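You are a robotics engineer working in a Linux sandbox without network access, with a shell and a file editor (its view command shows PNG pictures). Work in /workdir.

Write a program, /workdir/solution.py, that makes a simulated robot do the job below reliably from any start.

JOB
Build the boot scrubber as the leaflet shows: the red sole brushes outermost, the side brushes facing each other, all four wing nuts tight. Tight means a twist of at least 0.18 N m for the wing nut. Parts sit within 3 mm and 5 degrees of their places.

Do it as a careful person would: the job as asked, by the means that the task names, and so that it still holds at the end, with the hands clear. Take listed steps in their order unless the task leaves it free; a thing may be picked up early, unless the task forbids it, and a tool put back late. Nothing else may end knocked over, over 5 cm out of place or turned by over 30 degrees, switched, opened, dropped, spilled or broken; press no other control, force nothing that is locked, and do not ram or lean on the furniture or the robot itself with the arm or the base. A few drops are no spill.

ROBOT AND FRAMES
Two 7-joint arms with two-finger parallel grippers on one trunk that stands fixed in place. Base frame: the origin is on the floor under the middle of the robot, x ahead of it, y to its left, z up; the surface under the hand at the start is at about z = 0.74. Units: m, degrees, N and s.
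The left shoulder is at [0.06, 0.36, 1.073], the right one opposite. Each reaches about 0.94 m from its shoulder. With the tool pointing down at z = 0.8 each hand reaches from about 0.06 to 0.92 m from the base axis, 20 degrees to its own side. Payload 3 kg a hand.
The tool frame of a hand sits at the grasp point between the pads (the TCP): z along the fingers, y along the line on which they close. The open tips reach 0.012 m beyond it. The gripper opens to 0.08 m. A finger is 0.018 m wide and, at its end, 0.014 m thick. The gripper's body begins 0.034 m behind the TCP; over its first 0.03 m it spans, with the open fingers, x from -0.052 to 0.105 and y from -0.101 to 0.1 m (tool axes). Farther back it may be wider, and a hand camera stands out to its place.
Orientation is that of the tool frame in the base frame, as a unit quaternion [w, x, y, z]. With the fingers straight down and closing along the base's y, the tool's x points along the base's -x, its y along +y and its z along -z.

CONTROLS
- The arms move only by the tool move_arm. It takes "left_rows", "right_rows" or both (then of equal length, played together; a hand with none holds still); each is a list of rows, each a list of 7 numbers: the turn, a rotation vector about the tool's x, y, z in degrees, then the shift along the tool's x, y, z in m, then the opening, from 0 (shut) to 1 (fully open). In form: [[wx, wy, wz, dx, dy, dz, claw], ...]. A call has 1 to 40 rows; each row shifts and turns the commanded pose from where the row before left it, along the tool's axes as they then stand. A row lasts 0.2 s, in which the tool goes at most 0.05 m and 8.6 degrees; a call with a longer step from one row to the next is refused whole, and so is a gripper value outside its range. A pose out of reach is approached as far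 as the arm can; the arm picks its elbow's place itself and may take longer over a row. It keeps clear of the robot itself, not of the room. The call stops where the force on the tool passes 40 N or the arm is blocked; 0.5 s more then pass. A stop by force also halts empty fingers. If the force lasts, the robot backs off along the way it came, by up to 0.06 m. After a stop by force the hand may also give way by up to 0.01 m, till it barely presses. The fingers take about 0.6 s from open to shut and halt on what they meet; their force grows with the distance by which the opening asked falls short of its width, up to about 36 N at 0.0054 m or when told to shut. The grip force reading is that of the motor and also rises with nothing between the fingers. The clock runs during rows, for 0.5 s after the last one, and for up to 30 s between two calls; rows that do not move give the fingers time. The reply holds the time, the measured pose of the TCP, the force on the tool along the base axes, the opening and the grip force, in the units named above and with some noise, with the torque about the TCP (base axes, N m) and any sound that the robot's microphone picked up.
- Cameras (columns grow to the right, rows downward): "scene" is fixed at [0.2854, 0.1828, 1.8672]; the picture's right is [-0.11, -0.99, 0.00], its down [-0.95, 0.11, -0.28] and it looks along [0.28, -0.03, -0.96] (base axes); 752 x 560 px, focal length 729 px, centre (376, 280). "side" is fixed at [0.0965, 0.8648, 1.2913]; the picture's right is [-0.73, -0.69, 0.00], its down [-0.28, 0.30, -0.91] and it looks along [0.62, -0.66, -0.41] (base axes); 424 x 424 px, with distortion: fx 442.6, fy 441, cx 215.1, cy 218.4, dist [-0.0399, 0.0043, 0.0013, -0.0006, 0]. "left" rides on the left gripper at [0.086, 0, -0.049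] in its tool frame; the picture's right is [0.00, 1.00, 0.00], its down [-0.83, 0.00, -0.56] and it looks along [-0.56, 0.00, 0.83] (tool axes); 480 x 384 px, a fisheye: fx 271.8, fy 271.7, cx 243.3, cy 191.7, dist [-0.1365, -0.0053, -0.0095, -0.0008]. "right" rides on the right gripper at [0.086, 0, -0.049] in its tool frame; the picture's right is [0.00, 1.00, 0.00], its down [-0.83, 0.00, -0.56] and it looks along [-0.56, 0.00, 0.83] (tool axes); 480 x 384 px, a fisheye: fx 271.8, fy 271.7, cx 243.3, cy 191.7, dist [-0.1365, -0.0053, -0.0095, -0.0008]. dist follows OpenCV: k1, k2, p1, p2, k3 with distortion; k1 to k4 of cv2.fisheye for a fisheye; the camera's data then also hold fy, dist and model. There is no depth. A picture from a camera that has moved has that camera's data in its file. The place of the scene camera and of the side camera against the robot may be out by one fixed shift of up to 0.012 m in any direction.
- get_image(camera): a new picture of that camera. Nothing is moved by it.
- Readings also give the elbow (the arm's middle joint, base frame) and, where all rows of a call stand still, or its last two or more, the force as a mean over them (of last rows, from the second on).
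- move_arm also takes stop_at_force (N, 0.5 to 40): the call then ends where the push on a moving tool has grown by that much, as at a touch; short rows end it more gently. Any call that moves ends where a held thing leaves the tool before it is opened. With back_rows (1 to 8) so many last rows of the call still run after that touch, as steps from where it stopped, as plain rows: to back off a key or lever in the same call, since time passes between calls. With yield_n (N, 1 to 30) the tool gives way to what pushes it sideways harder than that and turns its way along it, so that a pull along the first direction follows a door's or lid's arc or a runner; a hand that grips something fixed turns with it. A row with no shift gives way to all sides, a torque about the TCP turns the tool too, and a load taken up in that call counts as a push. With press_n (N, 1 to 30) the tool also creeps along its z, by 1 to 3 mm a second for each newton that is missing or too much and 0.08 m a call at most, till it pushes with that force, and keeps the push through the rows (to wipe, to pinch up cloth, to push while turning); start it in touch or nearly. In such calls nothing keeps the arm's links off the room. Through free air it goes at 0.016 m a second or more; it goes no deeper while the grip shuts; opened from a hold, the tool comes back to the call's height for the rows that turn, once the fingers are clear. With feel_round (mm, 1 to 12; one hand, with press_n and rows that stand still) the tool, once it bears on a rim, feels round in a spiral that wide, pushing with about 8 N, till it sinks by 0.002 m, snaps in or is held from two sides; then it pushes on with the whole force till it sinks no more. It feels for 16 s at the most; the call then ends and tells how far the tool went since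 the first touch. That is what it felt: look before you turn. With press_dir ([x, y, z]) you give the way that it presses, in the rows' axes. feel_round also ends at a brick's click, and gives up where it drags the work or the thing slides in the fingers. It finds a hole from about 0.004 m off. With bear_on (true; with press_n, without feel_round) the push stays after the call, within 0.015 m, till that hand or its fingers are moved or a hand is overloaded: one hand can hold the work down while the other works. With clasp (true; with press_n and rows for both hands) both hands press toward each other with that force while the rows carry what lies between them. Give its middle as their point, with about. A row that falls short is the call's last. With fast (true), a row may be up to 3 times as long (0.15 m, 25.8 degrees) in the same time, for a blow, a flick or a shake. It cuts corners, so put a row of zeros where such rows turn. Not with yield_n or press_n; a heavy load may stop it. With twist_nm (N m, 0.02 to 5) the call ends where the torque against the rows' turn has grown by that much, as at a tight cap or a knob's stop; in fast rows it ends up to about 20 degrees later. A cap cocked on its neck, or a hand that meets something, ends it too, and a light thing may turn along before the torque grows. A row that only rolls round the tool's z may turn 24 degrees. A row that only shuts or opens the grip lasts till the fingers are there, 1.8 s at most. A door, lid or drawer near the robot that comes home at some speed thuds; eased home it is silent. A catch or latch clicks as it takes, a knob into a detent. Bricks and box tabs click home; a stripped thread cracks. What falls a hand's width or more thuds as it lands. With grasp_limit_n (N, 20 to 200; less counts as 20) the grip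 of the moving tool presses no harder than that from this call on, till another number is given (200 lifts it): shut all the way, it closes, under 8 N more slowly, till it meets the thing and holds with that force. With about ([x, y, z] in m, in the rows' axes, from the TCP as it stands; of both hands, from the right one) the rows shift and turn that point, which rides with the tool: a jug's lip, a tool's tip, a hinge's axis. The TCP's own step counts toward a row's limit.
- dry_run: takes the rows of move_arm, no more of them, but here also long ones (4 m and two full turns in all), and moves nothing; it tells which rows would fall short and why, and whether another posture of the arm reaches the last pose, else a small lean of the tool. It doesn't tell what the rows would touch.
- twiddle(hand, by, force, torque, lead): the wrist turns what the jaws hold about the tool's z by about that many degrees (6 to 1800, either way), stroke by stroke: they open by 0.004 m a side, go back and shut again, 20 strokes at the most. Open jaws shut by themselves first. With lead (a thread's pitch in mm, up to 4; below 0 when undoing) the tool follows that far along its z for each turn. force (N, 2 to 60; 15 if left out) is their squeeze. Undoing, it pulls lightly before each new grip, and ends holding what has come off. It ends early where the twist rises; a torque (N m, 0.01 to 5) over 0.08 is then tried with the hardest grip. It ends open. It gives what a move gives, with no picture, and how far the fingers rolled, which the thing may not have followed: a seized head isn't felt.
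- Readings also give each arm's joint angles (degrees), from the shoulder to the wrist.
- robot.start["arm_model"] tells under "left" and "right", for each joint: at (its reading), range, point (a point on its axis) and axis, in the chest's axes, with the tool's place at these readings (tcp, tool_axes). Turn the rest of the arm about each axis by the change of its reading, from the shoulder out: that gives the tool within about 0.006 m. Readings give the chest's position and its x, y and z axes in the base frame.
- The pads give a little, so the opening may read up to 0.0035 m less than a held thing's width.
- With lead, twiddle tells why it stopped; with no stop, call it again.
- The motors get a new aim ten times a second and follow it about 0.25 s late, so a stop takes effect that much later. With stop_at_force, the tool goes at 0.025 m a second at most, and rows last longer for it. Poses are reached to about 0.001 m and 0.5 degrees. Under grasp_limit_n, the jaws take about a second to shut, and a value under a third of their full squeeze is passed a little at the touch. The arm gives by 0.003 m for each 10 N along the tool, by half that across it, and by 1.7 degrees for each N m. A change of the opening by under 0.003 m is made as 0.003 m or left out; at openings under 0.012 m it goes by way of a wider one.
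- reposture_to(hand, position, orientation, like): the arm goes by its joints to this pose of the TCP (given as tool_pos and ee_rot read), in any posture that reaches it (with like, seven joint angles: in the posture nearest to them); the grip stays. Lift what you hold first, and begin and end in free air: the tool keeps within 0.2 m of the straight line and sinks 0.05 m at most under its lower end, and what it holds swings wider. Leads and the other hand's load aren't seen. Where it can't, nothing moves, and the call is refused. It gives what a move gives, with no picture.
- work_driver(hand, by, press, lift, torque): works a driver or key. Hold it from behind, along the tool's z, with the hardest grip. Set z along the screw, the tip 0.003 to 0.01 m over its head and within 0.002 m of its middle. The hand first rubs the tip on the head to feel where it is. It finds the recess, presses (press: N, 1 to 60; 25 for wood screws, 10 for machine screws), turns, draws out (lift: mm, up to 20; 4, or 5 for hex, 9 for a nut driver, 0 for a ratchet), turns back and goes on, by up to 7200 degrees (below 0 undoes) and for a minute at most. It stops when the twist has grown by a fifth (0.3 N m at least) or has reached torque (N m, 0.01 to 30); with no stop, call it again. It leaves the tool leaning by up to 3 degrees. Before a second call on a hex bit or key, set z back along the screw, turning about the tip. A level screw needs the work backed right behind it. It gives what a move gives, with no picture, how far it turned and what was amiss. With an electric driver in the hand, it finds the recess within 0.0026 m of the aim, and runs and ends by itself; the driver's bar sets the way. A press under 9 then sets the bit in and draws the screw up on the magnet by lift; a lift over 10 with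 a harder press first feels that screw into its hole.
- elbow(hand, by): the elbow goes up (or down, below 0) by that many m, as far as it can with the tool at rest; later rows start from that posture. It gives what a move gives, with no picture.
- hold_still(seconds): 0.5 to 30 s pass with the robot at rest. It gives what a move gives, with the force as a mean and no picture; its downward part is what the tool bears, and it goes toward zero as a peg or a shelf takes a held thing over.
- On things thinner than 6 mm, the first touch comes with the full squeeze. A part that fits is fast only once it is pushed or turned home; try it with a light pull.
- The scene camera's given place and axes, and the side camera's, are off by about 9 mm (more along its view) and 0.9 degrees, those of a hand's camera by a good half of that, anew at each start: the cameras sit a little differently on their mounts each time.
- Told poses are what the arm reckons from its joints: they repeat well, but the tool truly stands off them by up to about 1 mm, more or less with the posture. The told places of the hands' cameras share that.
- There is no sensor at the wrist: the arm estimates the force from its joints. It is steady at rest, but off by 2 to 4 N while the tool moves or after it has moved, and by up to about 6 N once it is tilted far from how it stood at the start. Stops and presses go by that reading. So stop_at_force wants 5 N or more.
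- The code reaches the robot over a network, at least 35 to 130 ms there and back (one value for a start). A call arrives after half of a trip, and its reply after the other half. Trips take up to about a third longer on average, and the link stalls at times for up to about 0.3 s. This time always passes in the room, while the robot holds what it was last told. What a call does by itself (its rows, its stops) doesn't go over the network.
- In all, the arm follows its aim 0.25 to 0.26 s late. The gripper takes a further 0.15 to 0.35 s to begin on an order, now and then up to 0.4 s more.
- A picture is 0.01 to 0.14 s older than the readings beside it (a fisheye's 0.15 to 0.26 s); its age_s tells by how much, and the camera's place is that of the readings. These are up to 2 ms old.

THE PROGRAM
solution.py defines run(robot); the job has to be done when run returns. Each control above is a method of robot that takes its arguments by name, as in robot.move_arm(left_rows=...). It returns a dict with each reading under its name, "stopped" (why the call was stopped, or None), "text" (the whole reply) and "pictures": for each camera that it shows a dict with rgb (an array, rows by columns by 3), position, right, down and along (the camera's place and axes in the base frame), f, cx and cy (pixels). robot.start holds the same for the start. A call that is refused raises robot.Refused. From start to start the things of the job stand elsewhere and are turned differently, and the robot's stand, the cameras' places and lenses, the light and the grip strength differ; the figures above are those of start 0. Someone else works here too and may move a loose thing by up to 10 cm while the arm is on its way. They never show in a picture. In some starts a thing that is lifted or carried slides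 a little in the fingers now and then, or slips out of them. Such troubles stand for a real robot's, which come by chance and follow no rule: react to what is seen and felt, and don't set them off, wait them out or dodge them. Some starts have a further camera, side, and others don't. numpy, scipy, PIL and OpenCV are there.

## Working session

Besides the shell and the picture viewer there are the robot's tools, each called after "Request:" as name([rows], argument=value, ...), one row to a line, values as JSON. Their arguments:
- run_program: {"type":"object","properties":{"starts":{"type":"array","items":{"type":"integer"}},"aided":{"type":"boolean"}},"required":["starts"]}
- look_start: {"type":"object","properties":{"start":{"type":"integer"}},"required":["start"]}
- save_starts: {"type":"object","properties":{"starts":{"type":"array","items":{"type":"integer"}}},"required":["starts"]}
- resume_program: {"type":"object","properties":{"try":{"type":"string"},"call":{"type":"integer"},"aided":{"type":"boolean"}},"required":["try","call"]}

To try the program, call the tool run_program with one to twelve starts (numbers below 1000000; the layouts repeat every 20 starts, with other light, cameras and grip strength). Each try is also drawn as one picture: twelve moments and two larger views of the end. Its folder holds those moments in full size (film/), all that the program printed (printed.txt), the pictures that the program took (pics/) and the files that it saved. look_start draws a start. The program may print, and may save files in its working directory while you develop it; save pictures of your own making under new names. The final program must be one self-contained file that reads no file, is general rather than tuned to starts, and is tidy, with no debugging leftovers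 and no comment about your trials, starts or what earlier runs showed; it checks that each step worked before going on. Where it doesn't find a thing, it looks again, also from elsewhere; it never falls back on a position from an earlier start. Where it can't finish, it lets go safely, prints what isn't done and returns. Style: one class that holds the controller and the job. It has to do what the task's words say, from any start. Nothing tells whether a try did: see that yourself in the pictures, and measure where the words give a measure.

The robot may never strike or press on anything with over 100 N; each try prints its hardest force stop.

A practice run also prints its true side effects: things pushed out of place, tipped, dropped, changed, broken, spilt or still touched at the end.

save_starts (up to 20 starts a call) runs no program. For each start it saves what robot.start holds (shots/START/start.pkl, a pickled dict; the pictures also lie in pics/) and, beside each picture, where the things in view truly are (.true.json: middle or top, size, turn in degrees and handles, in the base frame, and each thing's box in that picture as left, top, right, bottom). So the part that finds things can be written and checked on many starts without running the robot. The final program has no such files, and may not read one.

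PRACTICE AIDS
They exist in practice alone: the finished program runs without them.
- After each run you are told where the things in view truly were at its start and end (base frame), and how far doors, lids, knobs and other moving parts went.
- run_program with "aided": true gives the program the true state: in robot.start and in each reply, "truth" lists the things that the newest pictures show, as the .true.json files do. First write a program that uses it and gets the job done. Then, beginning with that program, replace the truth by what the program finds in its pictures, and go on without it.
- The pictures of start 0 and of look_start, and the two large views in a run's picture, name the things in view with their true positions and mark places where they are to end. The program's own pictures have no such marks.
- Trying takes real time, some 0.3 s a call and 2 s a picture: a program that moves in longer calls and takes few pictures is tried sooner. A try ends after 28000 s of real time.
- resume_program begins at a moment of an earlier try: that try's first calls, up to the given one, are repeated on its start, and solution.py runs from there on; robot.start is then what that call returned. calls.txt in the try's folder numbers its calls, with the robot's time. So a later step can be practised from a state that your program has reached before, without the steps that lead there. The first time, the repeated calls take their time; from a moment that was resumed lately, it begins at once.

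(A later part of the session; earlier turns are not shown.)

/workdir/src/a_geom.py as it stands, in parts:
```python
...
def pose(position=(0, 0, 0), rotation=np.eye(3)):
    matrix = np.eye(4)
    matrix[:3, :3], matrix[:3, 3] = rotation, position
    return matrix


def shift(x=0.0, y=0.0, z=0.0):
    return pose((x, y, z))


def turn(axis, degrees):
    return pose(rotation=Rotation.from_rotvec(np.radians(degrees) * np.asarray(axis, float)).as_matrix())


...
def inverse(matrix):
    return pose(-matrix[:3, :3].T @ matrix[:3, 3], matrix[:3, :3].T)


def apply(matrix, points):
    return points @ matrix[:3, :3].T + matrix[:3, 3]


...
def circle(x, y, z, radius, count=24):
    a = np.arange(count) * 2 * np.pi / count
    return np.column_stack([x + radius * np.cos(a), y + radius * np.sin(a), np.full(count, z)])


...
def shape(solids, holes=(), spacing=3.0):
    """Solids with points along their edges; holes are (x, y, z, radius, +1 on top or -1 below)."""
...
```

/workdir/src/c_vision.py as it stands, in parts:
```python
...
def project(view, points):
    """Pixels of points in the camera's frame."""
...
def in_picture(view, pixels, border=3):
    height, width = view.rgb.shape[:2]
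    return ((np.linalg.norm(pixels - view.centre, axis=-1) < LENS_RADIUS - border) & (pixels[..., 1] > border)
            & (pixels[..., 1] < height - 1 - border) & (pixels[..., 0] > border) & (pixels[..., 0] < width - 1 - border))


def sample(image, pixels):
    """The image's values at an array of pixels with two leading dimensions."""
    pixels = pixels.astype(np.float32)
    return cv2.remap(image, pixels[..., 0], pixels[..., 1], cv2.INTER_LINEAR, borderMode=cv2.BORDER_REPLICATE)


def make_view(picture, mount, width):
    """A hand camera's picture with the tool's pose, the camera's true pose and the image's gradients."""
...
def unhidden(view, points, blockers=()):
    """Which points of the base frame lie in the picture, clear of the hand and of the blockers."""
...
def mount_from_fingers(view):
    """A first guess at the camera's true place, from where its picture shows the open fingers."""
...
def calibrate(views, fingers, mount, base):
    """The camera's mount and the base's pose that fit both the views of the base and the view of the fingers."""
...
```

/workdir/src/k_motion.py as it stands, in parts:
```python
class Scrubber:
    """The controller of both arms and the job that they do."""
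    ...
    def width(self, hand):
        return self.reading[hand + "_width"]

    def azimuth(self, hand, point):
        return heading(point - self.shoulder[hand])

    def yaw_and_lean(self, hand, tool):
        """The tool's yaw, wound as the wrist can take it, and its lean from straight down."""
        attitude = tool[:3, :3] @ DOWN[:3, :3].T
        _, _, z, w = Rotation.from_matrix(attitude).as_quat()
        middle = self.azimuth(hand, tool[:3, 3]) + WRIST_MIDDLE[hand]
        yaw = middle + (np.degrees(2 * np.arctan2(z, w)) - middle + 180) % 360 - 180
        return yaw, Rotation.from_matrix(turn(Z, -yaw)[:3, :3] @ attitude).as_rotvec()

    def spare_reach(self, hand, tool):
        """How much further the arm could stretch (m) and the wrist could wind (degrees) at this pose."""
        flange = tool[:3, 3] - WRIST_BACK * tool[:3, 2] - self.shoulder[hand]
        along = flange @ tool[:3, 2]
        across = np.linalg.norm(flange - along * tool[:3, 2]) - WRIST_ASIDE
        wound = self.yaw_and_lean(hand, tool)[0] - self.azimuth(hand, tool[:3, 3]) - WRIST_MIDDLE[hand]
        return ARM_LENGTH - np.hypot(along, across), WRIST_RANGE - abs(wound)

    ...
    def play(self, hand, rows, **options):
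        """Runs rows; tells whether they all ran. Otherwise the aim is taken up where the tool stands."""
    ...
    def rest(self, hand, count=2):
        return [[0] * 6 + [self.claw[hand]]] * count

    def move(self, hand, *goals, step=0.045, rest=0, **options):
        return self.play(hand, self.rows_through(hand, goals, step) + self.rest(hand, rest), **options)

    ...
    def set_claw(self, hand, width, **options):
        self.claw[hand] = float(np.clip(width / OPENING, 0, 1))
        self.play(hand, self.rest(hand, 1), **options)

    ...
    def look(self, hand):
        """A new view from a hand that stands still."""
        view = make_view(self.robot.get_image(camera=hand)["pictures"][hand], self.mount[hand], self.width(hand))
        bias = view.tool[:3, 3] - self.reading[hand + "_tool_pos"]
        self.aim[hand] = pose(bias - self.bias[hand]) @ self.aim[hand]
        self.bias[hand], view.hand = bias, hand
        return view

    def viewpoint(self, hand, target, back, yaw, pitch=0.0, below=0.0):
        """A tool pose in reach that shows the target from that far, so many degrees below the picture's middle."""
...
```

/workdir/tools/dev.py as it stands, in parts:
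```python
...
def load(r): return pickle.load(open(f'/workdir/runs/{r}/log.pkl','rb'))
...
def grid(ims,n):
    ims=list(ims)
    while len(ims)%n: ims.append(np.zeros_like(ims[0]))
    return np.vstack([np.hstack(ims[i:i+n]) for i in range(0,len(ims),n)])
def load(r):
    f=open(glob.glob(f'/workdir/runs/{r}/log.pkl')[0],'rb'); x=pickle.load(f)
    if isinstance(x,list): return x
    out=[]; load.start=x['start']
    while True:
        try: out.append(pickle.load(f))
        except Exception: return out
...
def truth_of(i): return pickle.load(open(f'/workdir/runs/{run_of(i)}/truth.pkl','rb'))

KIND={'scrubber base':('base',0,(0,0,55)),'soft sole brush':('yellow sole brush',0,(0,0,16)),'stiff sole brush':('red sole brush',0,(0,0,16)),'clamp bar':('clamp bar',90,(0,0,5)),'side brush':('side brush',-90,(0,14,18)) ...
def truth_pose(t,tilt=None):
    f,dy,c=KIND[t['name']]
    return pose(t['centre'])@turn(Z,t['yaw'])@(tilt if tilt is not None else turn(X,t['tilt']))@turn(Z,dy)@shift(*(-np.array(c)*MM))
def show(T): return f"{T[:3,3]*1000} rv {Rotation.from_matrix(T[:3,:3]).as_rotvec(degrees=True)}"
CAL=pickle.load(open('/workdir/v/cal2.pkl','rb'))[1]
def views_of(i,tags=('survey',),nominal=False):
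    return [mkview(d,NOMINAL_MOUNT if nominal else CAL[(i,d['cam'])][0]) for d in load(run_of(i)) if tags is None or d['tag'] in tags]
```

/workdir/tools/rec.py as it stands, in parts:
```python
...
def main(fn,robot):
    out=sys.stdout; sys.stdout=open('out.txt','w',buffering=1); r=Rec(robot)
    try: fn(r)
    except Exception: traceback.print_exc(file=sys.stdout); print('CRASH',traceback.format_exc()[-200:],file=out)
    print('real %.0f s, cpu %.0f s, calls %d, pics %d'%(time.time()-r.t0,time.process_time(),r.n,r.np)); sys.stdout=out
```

View /workdir/v/a.png

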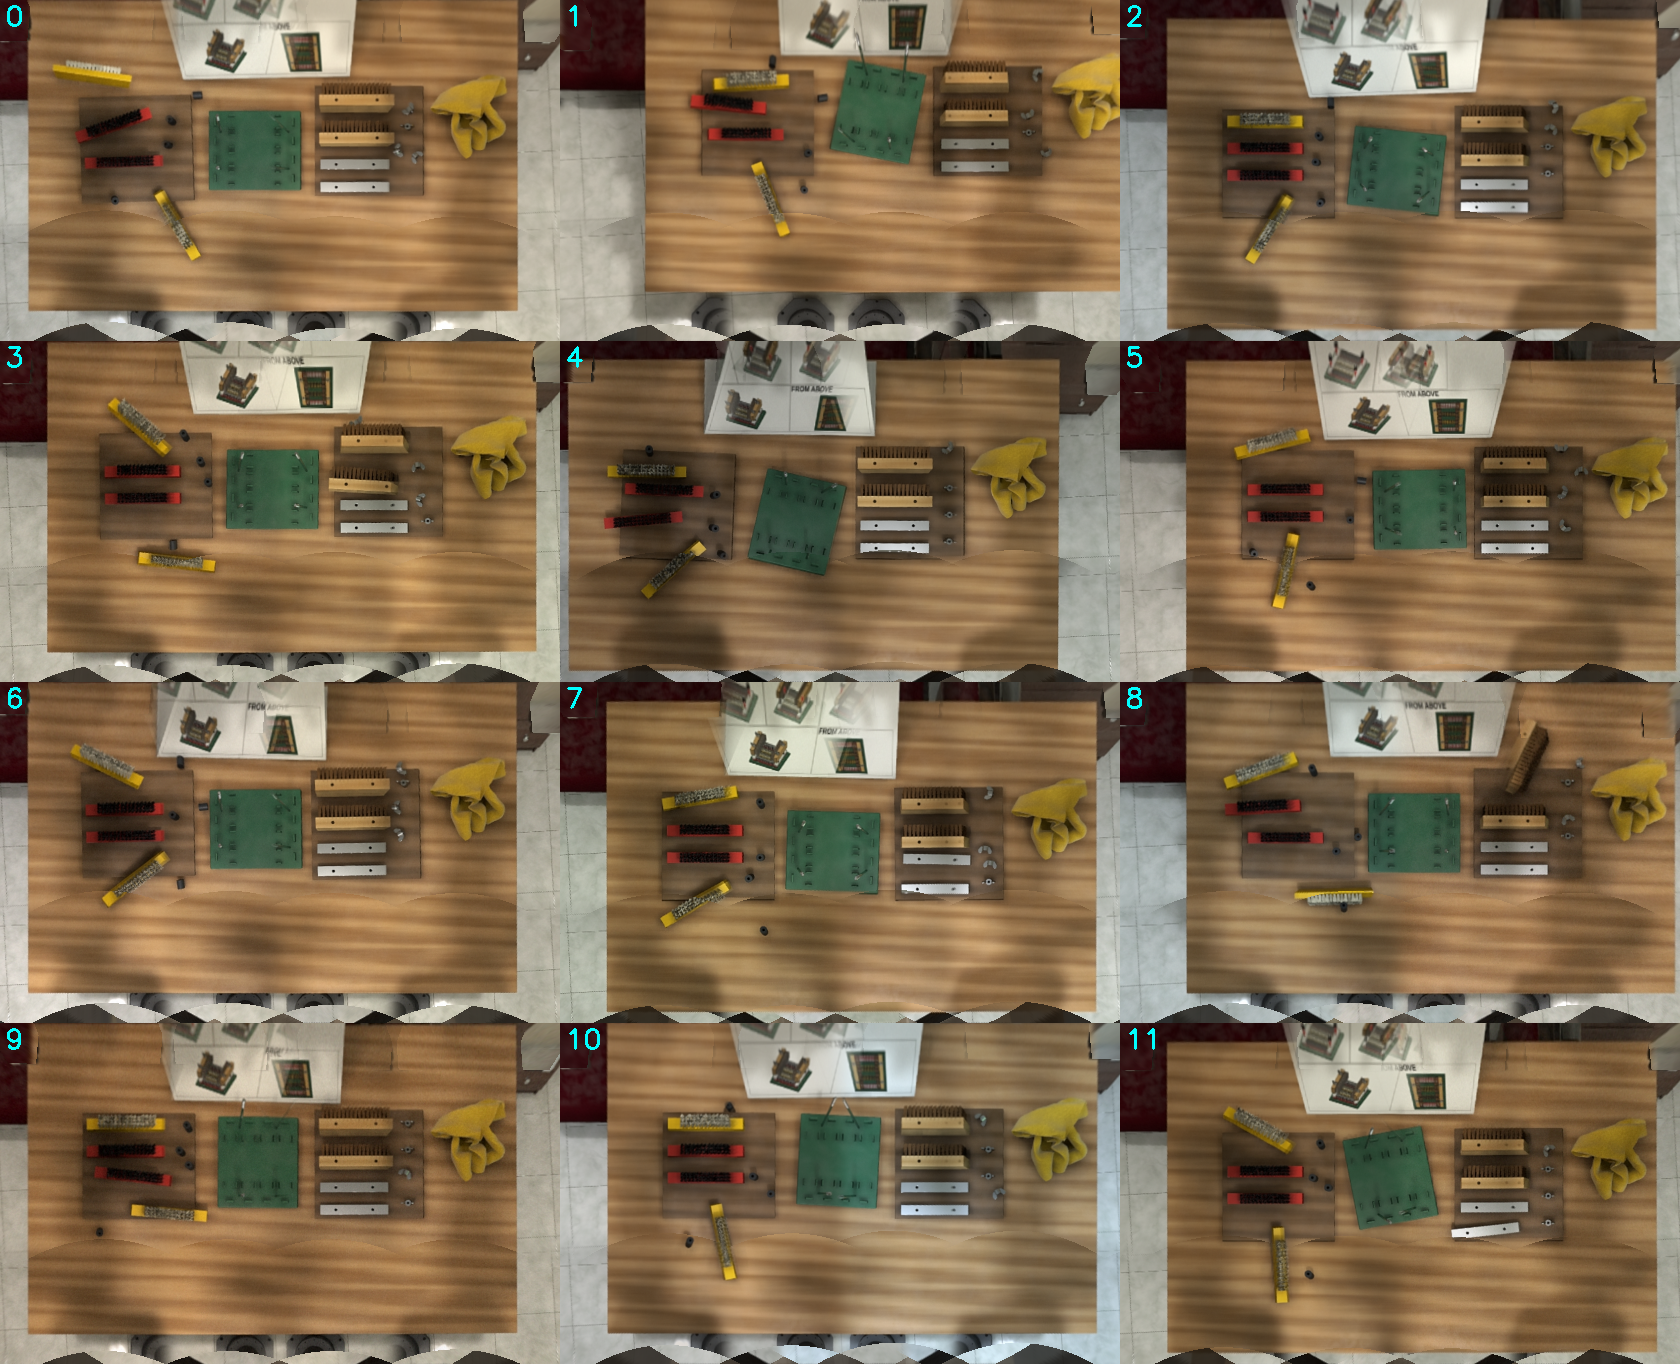

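View /workdir/v/b.png

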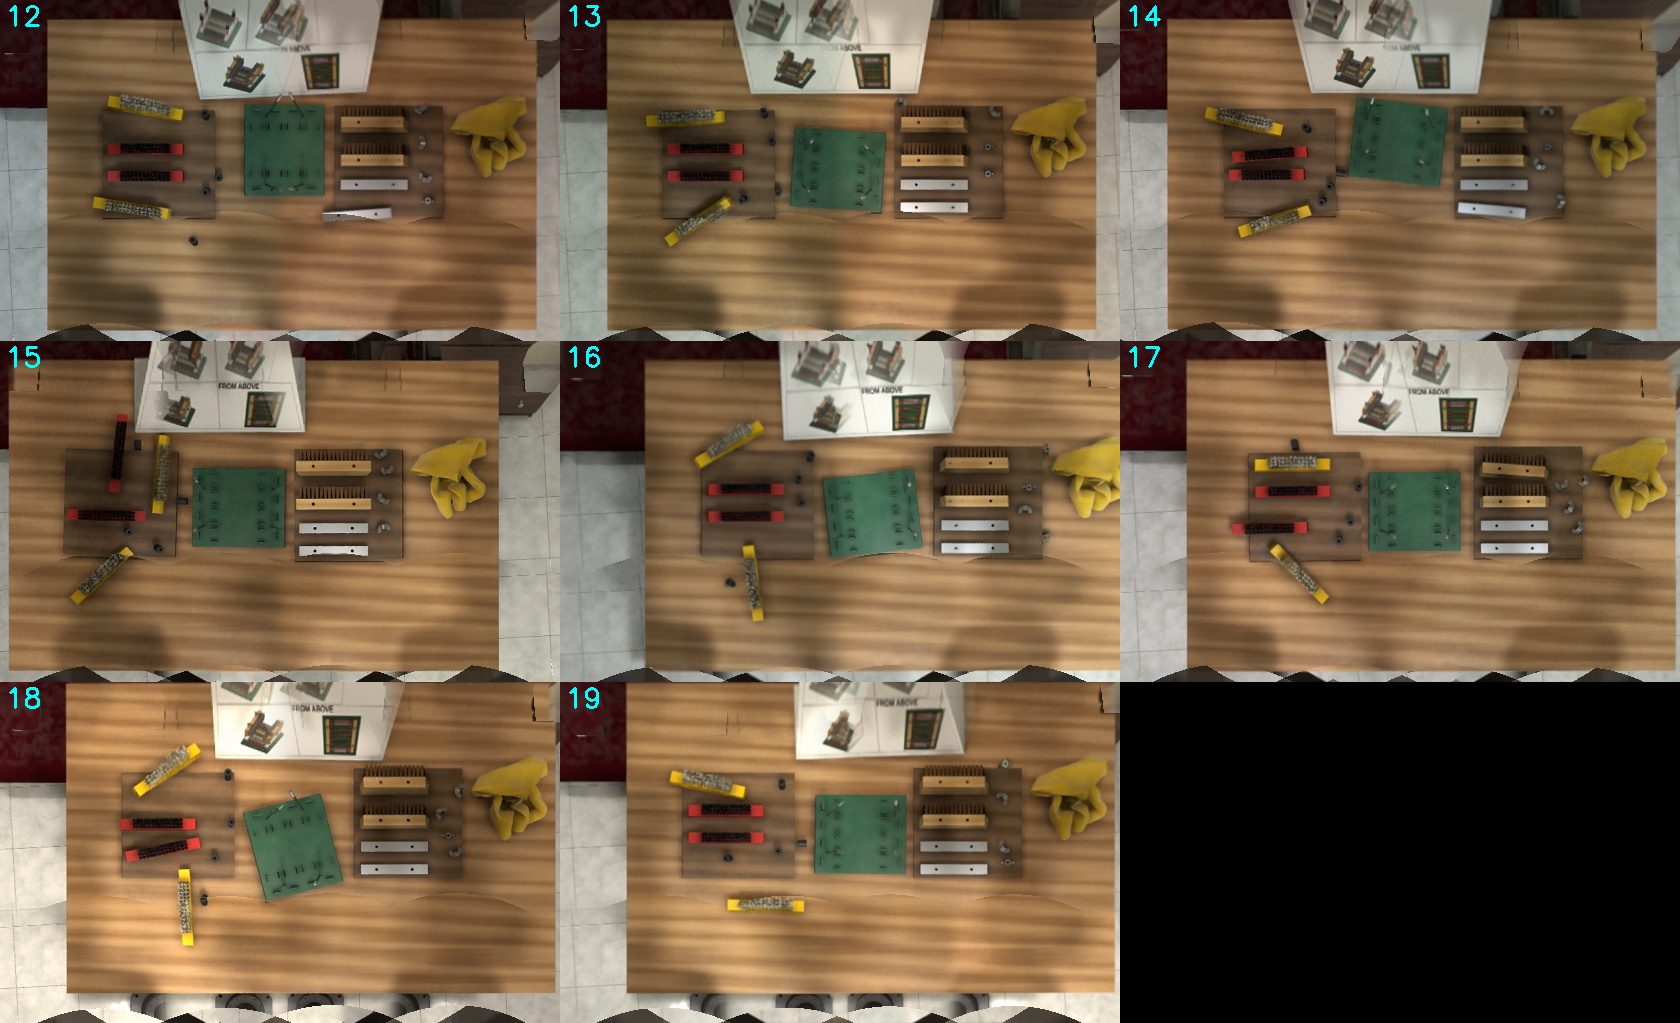

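```bash
cd /workdir; cat > /tmp/a.py <<'E'
import sys; sys.path.insert(0,'/workdir/tools')
from dev import *
import json
s=pickle.load(open('shots/15/start.pkl','rb')); print(s['pictures'].keys())
ims=[]
for i in range(20):
    s=pickle.load(open(f'shots/{i}/start.pkl','rb'))
    if 'side' in s['pictures']: ims.append(s['pictures']['side']['rgb'][:,:,::-1])
print(len(ims))
V=views_of(8,None)
a=grid(ims[:3],3)
b=grid([v.rgb[:,:,::-1] for v in V if v.tag=='side brush' or v.tag=='soft sole brush'][:3],3)
cv2.imwrite('v/a.png',np.vstack([a,cv2.resize(b,(a.shape[1],b.shape[0]*a.shape[1]//b.shape[1]))]))
print([t for t in truth_of(8) if 'side' in t['name']])
E
time python /tmp/a.py
```

```text
dict_keys(['scene', 'right', 'left', 'side'])
20
[{'name': 'side brush', 'centre': [0.712, -0.285, 0.767], 'size': [0.052, 0.17, 0.036], 'yaw': 0.0, 'tilt': 0, 'foot_top_z': [0.749, 0.785]}, {'name': 'side brush', 'centre': [0.851, -0.317, 0.766], 'size': [0.052, 0.17, 0.036], 'yaw': -112.0, 'tilt': 5, 'foot_top_z': [0.74, 0.792]}]
real	0m1.224s
user	0m1.106s
sys	0m0.238s
```

View /workdir/v/a.png

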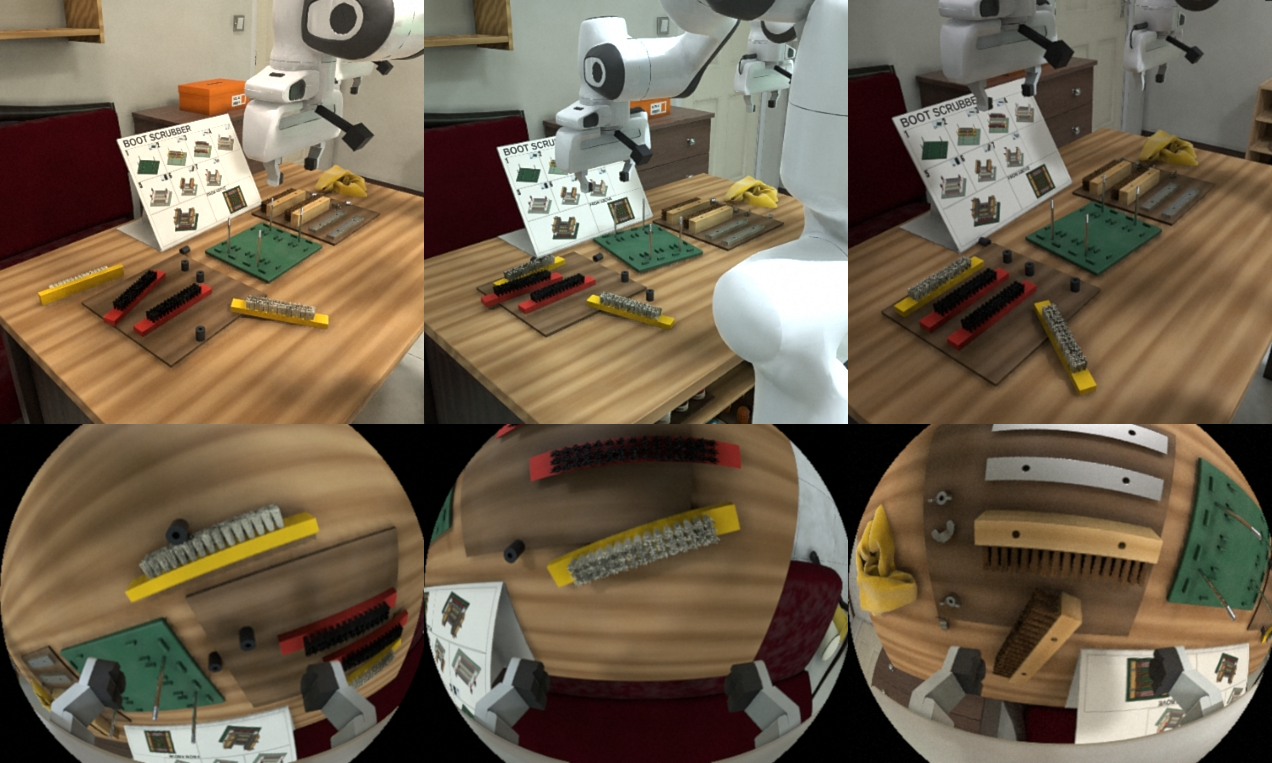

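```bash
cd /workdir; cat > /tmp/a.py <<'E'
import sys; sys.path.insert(0,'/workdir/tools')
from dev import *
from scipy.optimize import minimize
out=[]
for i,x0,y0 in ((2,.81,.01),(4,.815,.125),(7,.81,.075),(13,.815,.02)):
    V=views_of(i,('survey','calib'))
    def rect(p,us,vs,full=False):
        T=pose([p[0],y0,TABLE])@turn(Z,p[1])@turn(Y,p[2])
        P=apply(T,np.stack([np.zeros((len(vs),len(us))),*np.meshgrid(us,vs)],-1)); I=[];W=[]
        for v in V:
            I.append(sample(v.rgb.astype(np.float32),project(v,apply(inverse(v.camera),P)))); W.append(unhidden(v,P.reshape(-1,3)).reshape(P.shape[:2]))
        return np.array(I),np.array(W)
    def cost(p):
        I,W=rect(p*[.001,1,1],np.arange(-.17,.17,.003),np.arange(.01,.2,.003)); I=np.log(I.mean(-1)+10); I=I-np.array([cv2.GaussianBlur(a,(0,0),8) for a in I])
        m=(I*W).sum(0)/(W.sum(0)+1e-6); return (((I-m)**2)*W).sum()/((I**2)*W).sum()
    best=min(([x,0,l] for x in np.arange(x0*1000-20,x0*1000+21,5) for l in range(15,50,5)),key=lambda p:cost(np.array(p)))
    r=minimize(cost,np.array(best,float),method='Nelder-Mead',options=dict(xatol=.2,fatol=1e-3,initial_simplex=np.array(best)+np.vstack([np.zeros(3),np.eye(3)*2]))); print(i,r.x,r.fun)
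    I,W=rect(r.x*[.001,1,1],np.arange(.25,-.25,-.001),np.arange(.36,-.02,-.001))
    out.append(((I*W[...,None]).sum(0)/(W.sum(0)[...,None]+1e-6)).astype(np.uint8)[:,:,::-1])
cv2.imwrite('v/a.png',grid(out,2))
E
time python /tmp/a.py
```

```text
2 [817.99   2.05  29.98] 0.10536389694282361
4 [821.04  -0.62  29.74] 0.13595255037996595
7 [816.9   -1.21  30.3 ] 0.11279174238032472
13 [820.33   0.03  30.08] 0.09428443877698352
real	0m28.720s
user	0m31.805s
sys	0m0.438s
```

View /workdir/v/a.png

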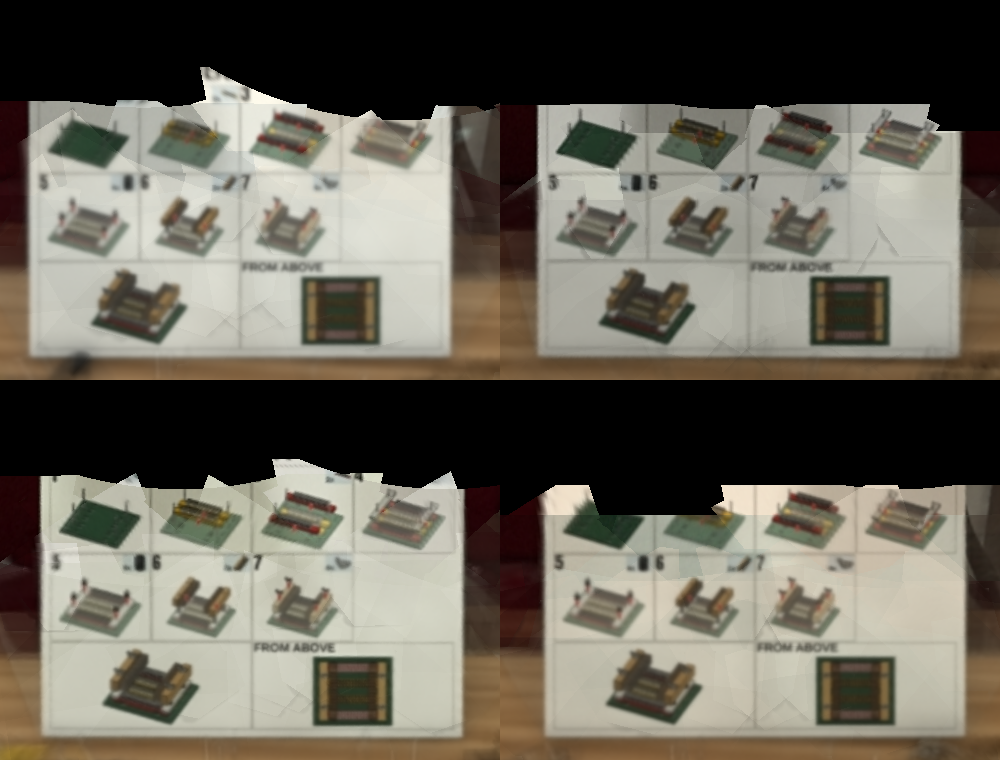

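```bash
cd /workdir; cat > /tmp/a.py <<'E'
import sys; sys.path.insert(0,'/workdir/tools')
from dev import *
from collections import defaultdict
def feat(rgb):
    l=np.log(rgb.astype(np.float32)+6); return np.stack([l[...,0]-l[...,1],l[...,2]-l[...,1],l.mean(-1)],-1)
D=defaultdict(list); refs=[]; GT={}
g=lambda xs,ys,z:np.array([(x,y,z) for x in xs for y in ys])*MM
ends=[*range(-91,-70,3),*range(71,92,3)]
S={'base':{'green':g(range(-45,46,6),range(-90,91,8),12)},
 'yellow sole brush':{'yellow':g(ends,range(-9,10,3),14),'pale':g(range(-60,61,4),range(-8,9,4),32)},
 'red sole brush':{'red':g(ends,range(-9,10,3),14),'black':g(range(-60,61,4),range(-8,9,4),32)},
 'clamp bar':{'grey':g([*range(-38,39,4),*range(55,80,4),*range(-80,-54,4)],range(-8,9,4),10)},
 'side brush':{'tan':g([*range(-38,39,4),*range(55,80,4),*range(-80,-54,4)],range(-8,9,4),36),'brown':g(range(-70,71,3),range(16,36,4),30)},
 'spacer':{'dark':circle(0,0,22,6,16)*MM},
 'wing nut':{'steel':np.vstack([circle(0,0,11,4.5,12),g([-13,-11,11,13],[0],14)])*MM}}
for i in range(20):
    V=views_of(i,None); parts=[]
    for t in truth_of(i):
        k=KIND[t['name']][0]; T=truth_pose(t)
        if t['tilt']>1 : continue
        parts.append((k,T))
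    for v in V:
        F=feat(cv2.GaussianBlur(v.rgb,(0,0),.8))
        P=g(range(320,900,10),range(-550,551,10),0)+[0,0,TABLE]; P=P[unhidden(v,P)]; px=project(v,apply(inverse(v.camera),P)); f=sample(F,px[None])[0]
        m=(np.abs(f[:,0]-.35)<.25)&(np.abs(f[:,1]+.5)<.3); f=f[m]; ref=np.median(f[f[:,2]>np.percentile(f[:,2],50)],0); refs.append((i,v.hand=='left',v.tag=='survey',*ref))
        P=g(range(330,480,8),range(-150,551,8),0)*[1,-1,1]+[0,0,TABLE]; P=P[unhidden(v,P)]
        if len(P): D['wood'].append(sample(F,project(v,apply(inverse(v.camera),P))[None])[0][::5]-ref)
        for k,T in parts:
            ss=dict(S[k])
            if k=='clamp bar' and abs(T[2,3]-.749)<.001: ss['mat']=g(range(-70,70,5),[-22,22],0)
            for mname,p in ss.items():
                P=apply(T,p); r=P-v.camera[:3,3]; P=P[unhidden(v,P)&(-r[:,2]/np.linalg.norm(r,axis=1)>.7)]
                if len(P): D[mname].append(sample(F,project(v,apply(inverse(v.camera),P))[None])[0]-ref)
refs=np.array(refs)
for i in range(20):
    print(i,*[f"{np.median(r,0)} sd {r.std(0)}" for h in (0,1) for r in [refs[(refs[:,0]==i)&(refs[:,1]==h),3:]]])
for k,a in D.items():
    a=np.vstack(a); print(f'{k:7}',len(a),*[np.percentile(a[:,j],[5,25,50,75,95]) for j in range(3)])
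pickle.dump(D,open('v/colours.pkl','wb'))
im=np.zeros((900,1800,3),np.uint8); cols=dict(green=(0,200,0),yellow=(0,255,255),pale=(200,255,200),red=(0,0,255),black=(255,0,0),grey=(255,255,255),tan=(255,0,255),brown=(0,60,160),dark=(255,128,0),steel=(255,255,0),wood=(0,140,255),mat=(120,120,120))
for n,(k,a) in enumerate(D.items()):
    a=np.vstack(a); a=a[np.random.permutation(len(a))[:1500]]; cv2.putText(im,k,(5,20+20*n),0,.6,cols[k])
    for p in a: cv2.circle(im,(int(400+p[0]*350),int(350-p[1]*350)),1,cols[k],-1); cv2.circle(im,(int(1350+p[1]*350),int(200-p[2]*250)),1,cols[k],-1)
cv2.imwrite('v/a.png',im)
E
time python /tmp/a.py
```

```text
0 [ 0.27 -0.43  4.79] sd [0.01 0.02 0.06] [ 0.25 -0.38  4.71] sd [0.02 0.02 0.1 ]
1 [ 0.26 -0.41  4.71] sd [0.01 0.02 0.14] [ 0.26 -0.41  4.8 ] sd [0.02 0.02 0.11]
2 [ 0.24 -0.38  4.7 ] sd [0.01 0.02 0.1 ] [ 0.22 -0.34  4.65] sd [0.01 0.01 0.09]
3 [ 0.26 -0.44  4.77] sd [0.01 0.02 0.06] [ 0.28 -0.43  4.69] sd [0.01 0.02 0.07]
4 [ 0.23 -0.38  4.66] sd [0.01 0.02 0.06] [ 0.24 -0.35  4.51] sd [0.01 0.01 0.1 ]
5 [ 0.26 -0.4   4.59] sd [0.01 0.02 0.08] [ 0.28 -0.4   4.67] sd [0.01 0.02 0.08]
6 [ 0.27 -0.42  4.69] sd [0.01 0.02 0.09] [ 0.27 -0.38  4.74] sd [0.01 0.02 0.1 ]
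7 [ 0.23 -0.37  4.71] sd [0.01 0.02 0.09] [ 0.22 -0.43  4.67] sd [0.01 0.02 0.08]
8 [ 0.26 -0.38  4.67] sd [0.01 0.01 0.16] [ 0.2  -0.33  4.7 ] sd [0.01 0.02 0.08]
9 [ 0.28 -0.42  4.66] sd [0.01 0.02 0.08] [ 0.3  -0.43  4.67] sd [0.01 0.02 0.09]
10 [ 0.15 -0.29  4.8 ] sd [0.   0.01 0.1 ] [ 0.24 -0.36  4.74] sd [0.02 0.02 0.06]
11 [ 0.25 -0.42  4.69] sd [0.01 0.02 0.07] [ 0.25 -0.41  4.65] sd [0.01 0.02 0.07]
12 [ 0.31 -0.39  4.52] sd [0.01 0.02 0.1 ] [ 0.21 -0.34  4.59] sd [0.01 0.02 0.1 ]
13 [ 0.3  -0.42  4.67] sd [0.01 0.01 0.07] [ 0.21 -0.4   4.59] sd [0.01 0.02 0.08]
14 [ 0.22 -0.35  4.57] sd [0.01 0.02 0.07] [ 0.27 -0.37  4.64] sd [0.01 0.02 0.09]
15 [ 0.27 -0.41  4.75] sd [0.01 0.02 0.04] [ 0.27 -0.39  4.56] sd [0.01 0.01 0.07]
16 [ 0.23 -0.36  4.81] sd [0.01 0.02 0.08] [ 0.23 -0.36  4.62] sd [0.01 0.02 0.09]
17 [ 0.24 -0.38  4.7 ] sd [0.01 0.01 0.06] [ 0.27 -0.36  4.77] sd [0.01 0.02 0.09]
18 [ 0.29 -0.41  4.65] sd [0.01 0.02 0.09] [ 0.28 -0.42  4.98] sd [0.01 0.02 0.06]
19 [ 0.28 -0.41  4.8 ] sd [0.01 0.01 0.09] [ 0.26 -0.4   4.83] sd [0.01 0.02 0.1 ]
wood    51443 [-0.04 -0.01  0.01  0.02  0.05] [-0.06 -0.02 -0.    0.02  0.06] [-0.34 -0.17 -0.04  0.07  0.19]
red     20377 [0.67 0.83 0.9  0.94 0.97] [0.16 0.2  0.23 0.25 0.29] [-0.95 -0.6  -0.46 -0.36 -0.25]
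black   22249 [-0.24 -0.13  0.01  0.21  0.48] [0.1  0.25 0.3  0.34 0.39] [-2.28 -1.96 -1.74 -1.51 -1.13]
dark    9160 [-0.3  -0.28 -0.25 -0.19 -0.09] [0.18 0.3  0.36 0.38 0.4 ] [-0.99 -0.83 -0.76 -0.67 -0.46]
green   91424 [-0.75 -0.71 -0.67 -0.62 -0.45] [0.06 0.08 0.1  0.12 0.17] [-0.57 -0.47 -0.4  -0.34 -0.21]
grey    48786 [-0.27 -0.26 -0.25 -0.23 -0.21] [0.26 0.29 0.33 0.36 0.39] [-0.05  0.07  0.2   0.35  0.63]
mat     17127 [-0.06 -0.04 -0.02 -0.01  0.01] [0.02 0.07 0.1  0.12 0.15] [-0.76 -0.53 -0.42 -0.33 -0.13]
tan     40558 [-0.06 -0.04 -0.02 -0.    0.02] [-0.13 -0.1  -0.07 -0.04  0.01] [-0.16  0.03  0.15  0.25  0.36]
brown   51786 [0.01 0.05 0.07 0.1  0.17] [-0.24 -0.14 -0.08 -0.04  0.04] [-1.82 -1.17 -0.9  -0.68 -0.41]
steel   3384 [-0.27 -0.25 -0.23 -0.21 -0.15] [0.2  0.26 0.3  0.33 0.38] [-1.   -0.44 -0.3  -0.17  0.07]
yellow  8068 [-0.1  -0.04 -0.03 -0.02 -0.01] [-1.52 -1.4  -1.3  -1.06 -0.25] [-0.44 -0.24 -0.13 -0.04  0.13]
pale    11594 [-0.23 -0.21 -0.19 -0.17 -0.11] [0.07 0.16 0.19 0.21 0.23] [-0.77 -0.44 -0.25 -0.1   0.07]
real	0m17.710s
user	0m17.013s
sys	0m0.723s
```

View /workdir/v/a.png

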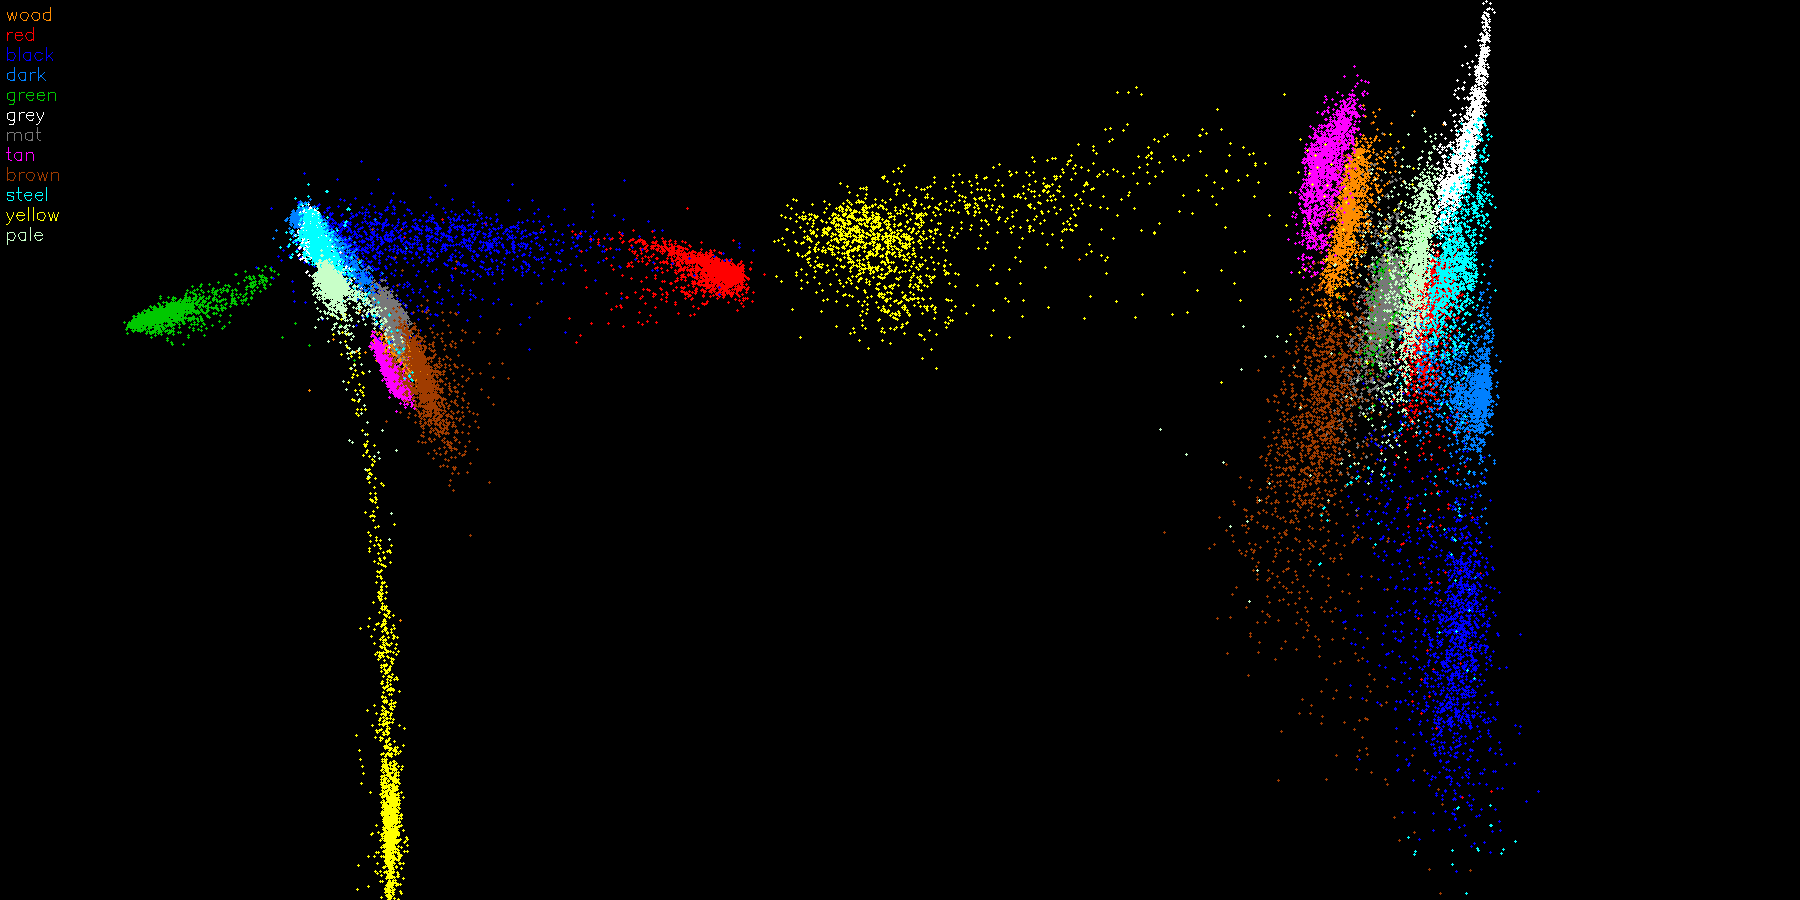

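```bash
cd /workdir; cat > /tmp/a.py <<'E'
import sys; sys.path.insert(0,'/workdir/tools')
from dev import *
out=[]
xs=np.arange(0,120,.2)*MM; ys=np.arange(100,-20,-.2)*MM
for z in (12,22):
    acc=0;W=0
    for i in range(20):
      for v in views_of(i,('calib','survey')):
        B=CAL[(i,v.hand)][1]
        for S in (np.eye(4),turn(Z,180)):
            P=apply(B@S,np.stack([*np.meshgrid(xs,ys),np.full((len(ys),len(xs)),z*MM)],-1))
            r=P-v.camera[:3,3]; d=np.linalg.norm(r,axis=-1)
            if d.min()>.33: continue
            px=project(v,apply(inverse(v.camera),P)); w=in_picture(v,px)*(px[...,1]<250)*(np.abs(r[...,2])/d)**(8)/(d/.2)**4
            acc=acc+sample(v.rgb,px)*w[...,None]; W=W+w
    im=np.clip(acc/W[...,None]*2,0,255).astype(np.uint8)[:,:,::-1].copy()
    for x in range(0,120,10): cv2.line(im,(x*5,0),(x*5,8),(255,255,255)); cv2.putText(im,str(x),(x*5,20),0,.4,(255,255,255))
    for y in range(-10,100,10): cv2.line(im,(0,(100-y)*5),(8,(100-y)*5),(255,255,255)); cv2.putText(im,str(y),(10,(100-y)*5+4),0,.4,(255,255,255))
    out.append(im)
cv2.imwrite('v/a.png',grid(out,2))
E
time python /tmp/a.py
```

```text
real	1m1.733s
user	0m59.244s
sys	0m1.997s
```

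View /workdir/v/a.png

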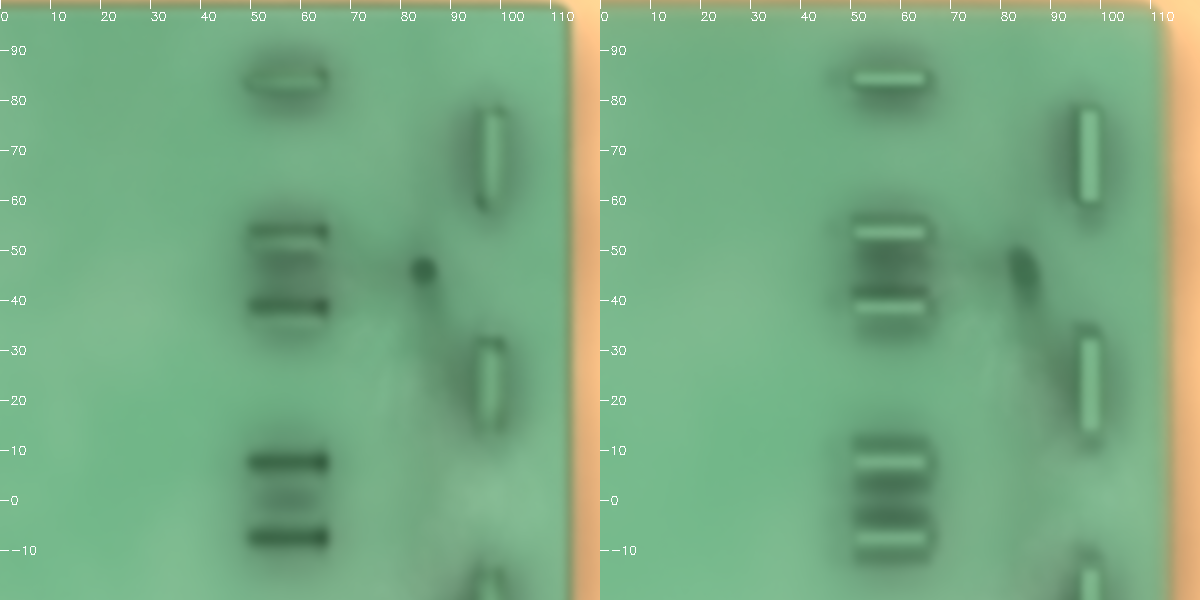

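```bash
cd /workdir; cp solution.py tools/exp10.py; cat > solution.py <<'E'
import sys; sys.path.insert(0,'/workdir/tools')
from dev import *
import rec, os
Scrubber.init_job=lambda s:None
def job(r):
    s=Scrubber(r); TT=r.start['truth']; tb=[t for t in TT if t['name']=='scrubber base'][0]; B=truth_pose(tb)
    n=[i for i in range(20) if truth_of(i)[0]['centre']==tb['centre']][0]
    mode={0:'P',3:'W',5:'R',9:'P',10:'W',11:'R',6:'S',7:'W'}[n]
    h,g=('left',1) if B[1,3]>0 else ('right',-1)
    park={'left':pose([.33,.5,1.05])@DOWN,'right':pose([.33,-.5,1.05])@DOWN}
    for k in park: s.move(k,park[k])
    V=[]
    def shot(T,tag): r.tag=tag; s.move(h,T,rest=2); return s.look(h)
    b=B[:3,3]+[0,0,.02]; az=s.azimuth(h,b)
    for x,y in ((.70,.44),(.70,.13),(.42,.13)): V.append(shot(pose([x,g*y,1.02])@turn(Y,8)@DOWN,'survey'))
    for yaw in (0,g*75,-g*40): V.append(shot(s.viewpoint(h,b,.24,az+yaw,0,-3),'calib'))
    f=make_view(dict(position=[0,0,0],right=X,down=Y,along=Z,rgb=np.mean([v.rgb for v in V],0),dist=V[0].dist,f=V[0].focal[0],fy=V[0].focal[1],cx=V[0].centre[0],cy=V[0].centre[1]),NOMINAL_MOUNT,.08)
    s.mount[h],B=calibrate(V,f,mount_from_fingers(f),B); print(n,mode,h,'base',show(B))
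    P=lambda *a:print(s.reading['clock'],*a,flush=True)
    def high(T,z=.92): return shift(z=max(0,z-T[2,3]))@T
    def goto(T,z=.92,**k): s.move(h,high(s.aim[h],z),high(T,z),T,**k)
    def facing(L): return min(L,key=lambda x:abs(s.yaw_and_lean(h,x)[0]-s.azimuth(h,x[:3,3]))-500*min(.03,s.spare_reach(h,x)[0]))
    def truth(): s.look(h); t=r.truth; P([(x['centre'],x['yaw'],x['tilt']) for x in t if x['name']=='scrubber base'],s.reading[h+'_tool_pos'],s.reading[h+'_contact_force'],s.reading[h+'_ft_torque'],s.width(h),s.reading[h+'_grasp_force'],s.reading['stopped'])
    if mode in 'PW':
        T=facing([B@shift(z=.028)@turn(Z,a)@DOWN for a in (90,-90)]); s.claw[h]=.06/OPENING
    elif mode=='R':
        e=min((1,-1),key=lambda e:np.linalg.norm(apply(B,X*e*.055)-s.shoulder[h]))
        T=facing([B@shift(e*.055,0,.028)@turn(Z,a)@DOWN for a in (0,180)]); s.claw[h]=.03/OPENING
    else:
        p=min(STUDS,key=lambda p:np.linalg.norm(apply(B,np.array([*p,0])*MM)-s.shoulder[h]))
        T=facing([B@shift(p[0]*MM,p[1]*MM,.085)@turn(Z,a)@DOWN for a in (0,180)]); s.claw[h]=.03/OPENING
    goto(shift(z=.012)@T); s.move(h,T,step=.003,stop_at_force=8); truth()
    opt={}
    if mode=='P': opt=dict(press_n=20); s.play(h,s.rest(h,8),**opt)
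    elif mode=='W': s.set_claw(h,.08)
    else: s.set_claw(h,0)
    truth()
    for k in range(3):
        s.move(h,shift(x=-.05)@s.aim[h],step=.008,rest=2,**opt); truth()
    s.set_claw(h,.06 if mode in 'PW' else .03); s.move(h,high(s.aim[h])); truth()
def run(robot): rec.main(job,robot)
E
```

```text
(no output)
```

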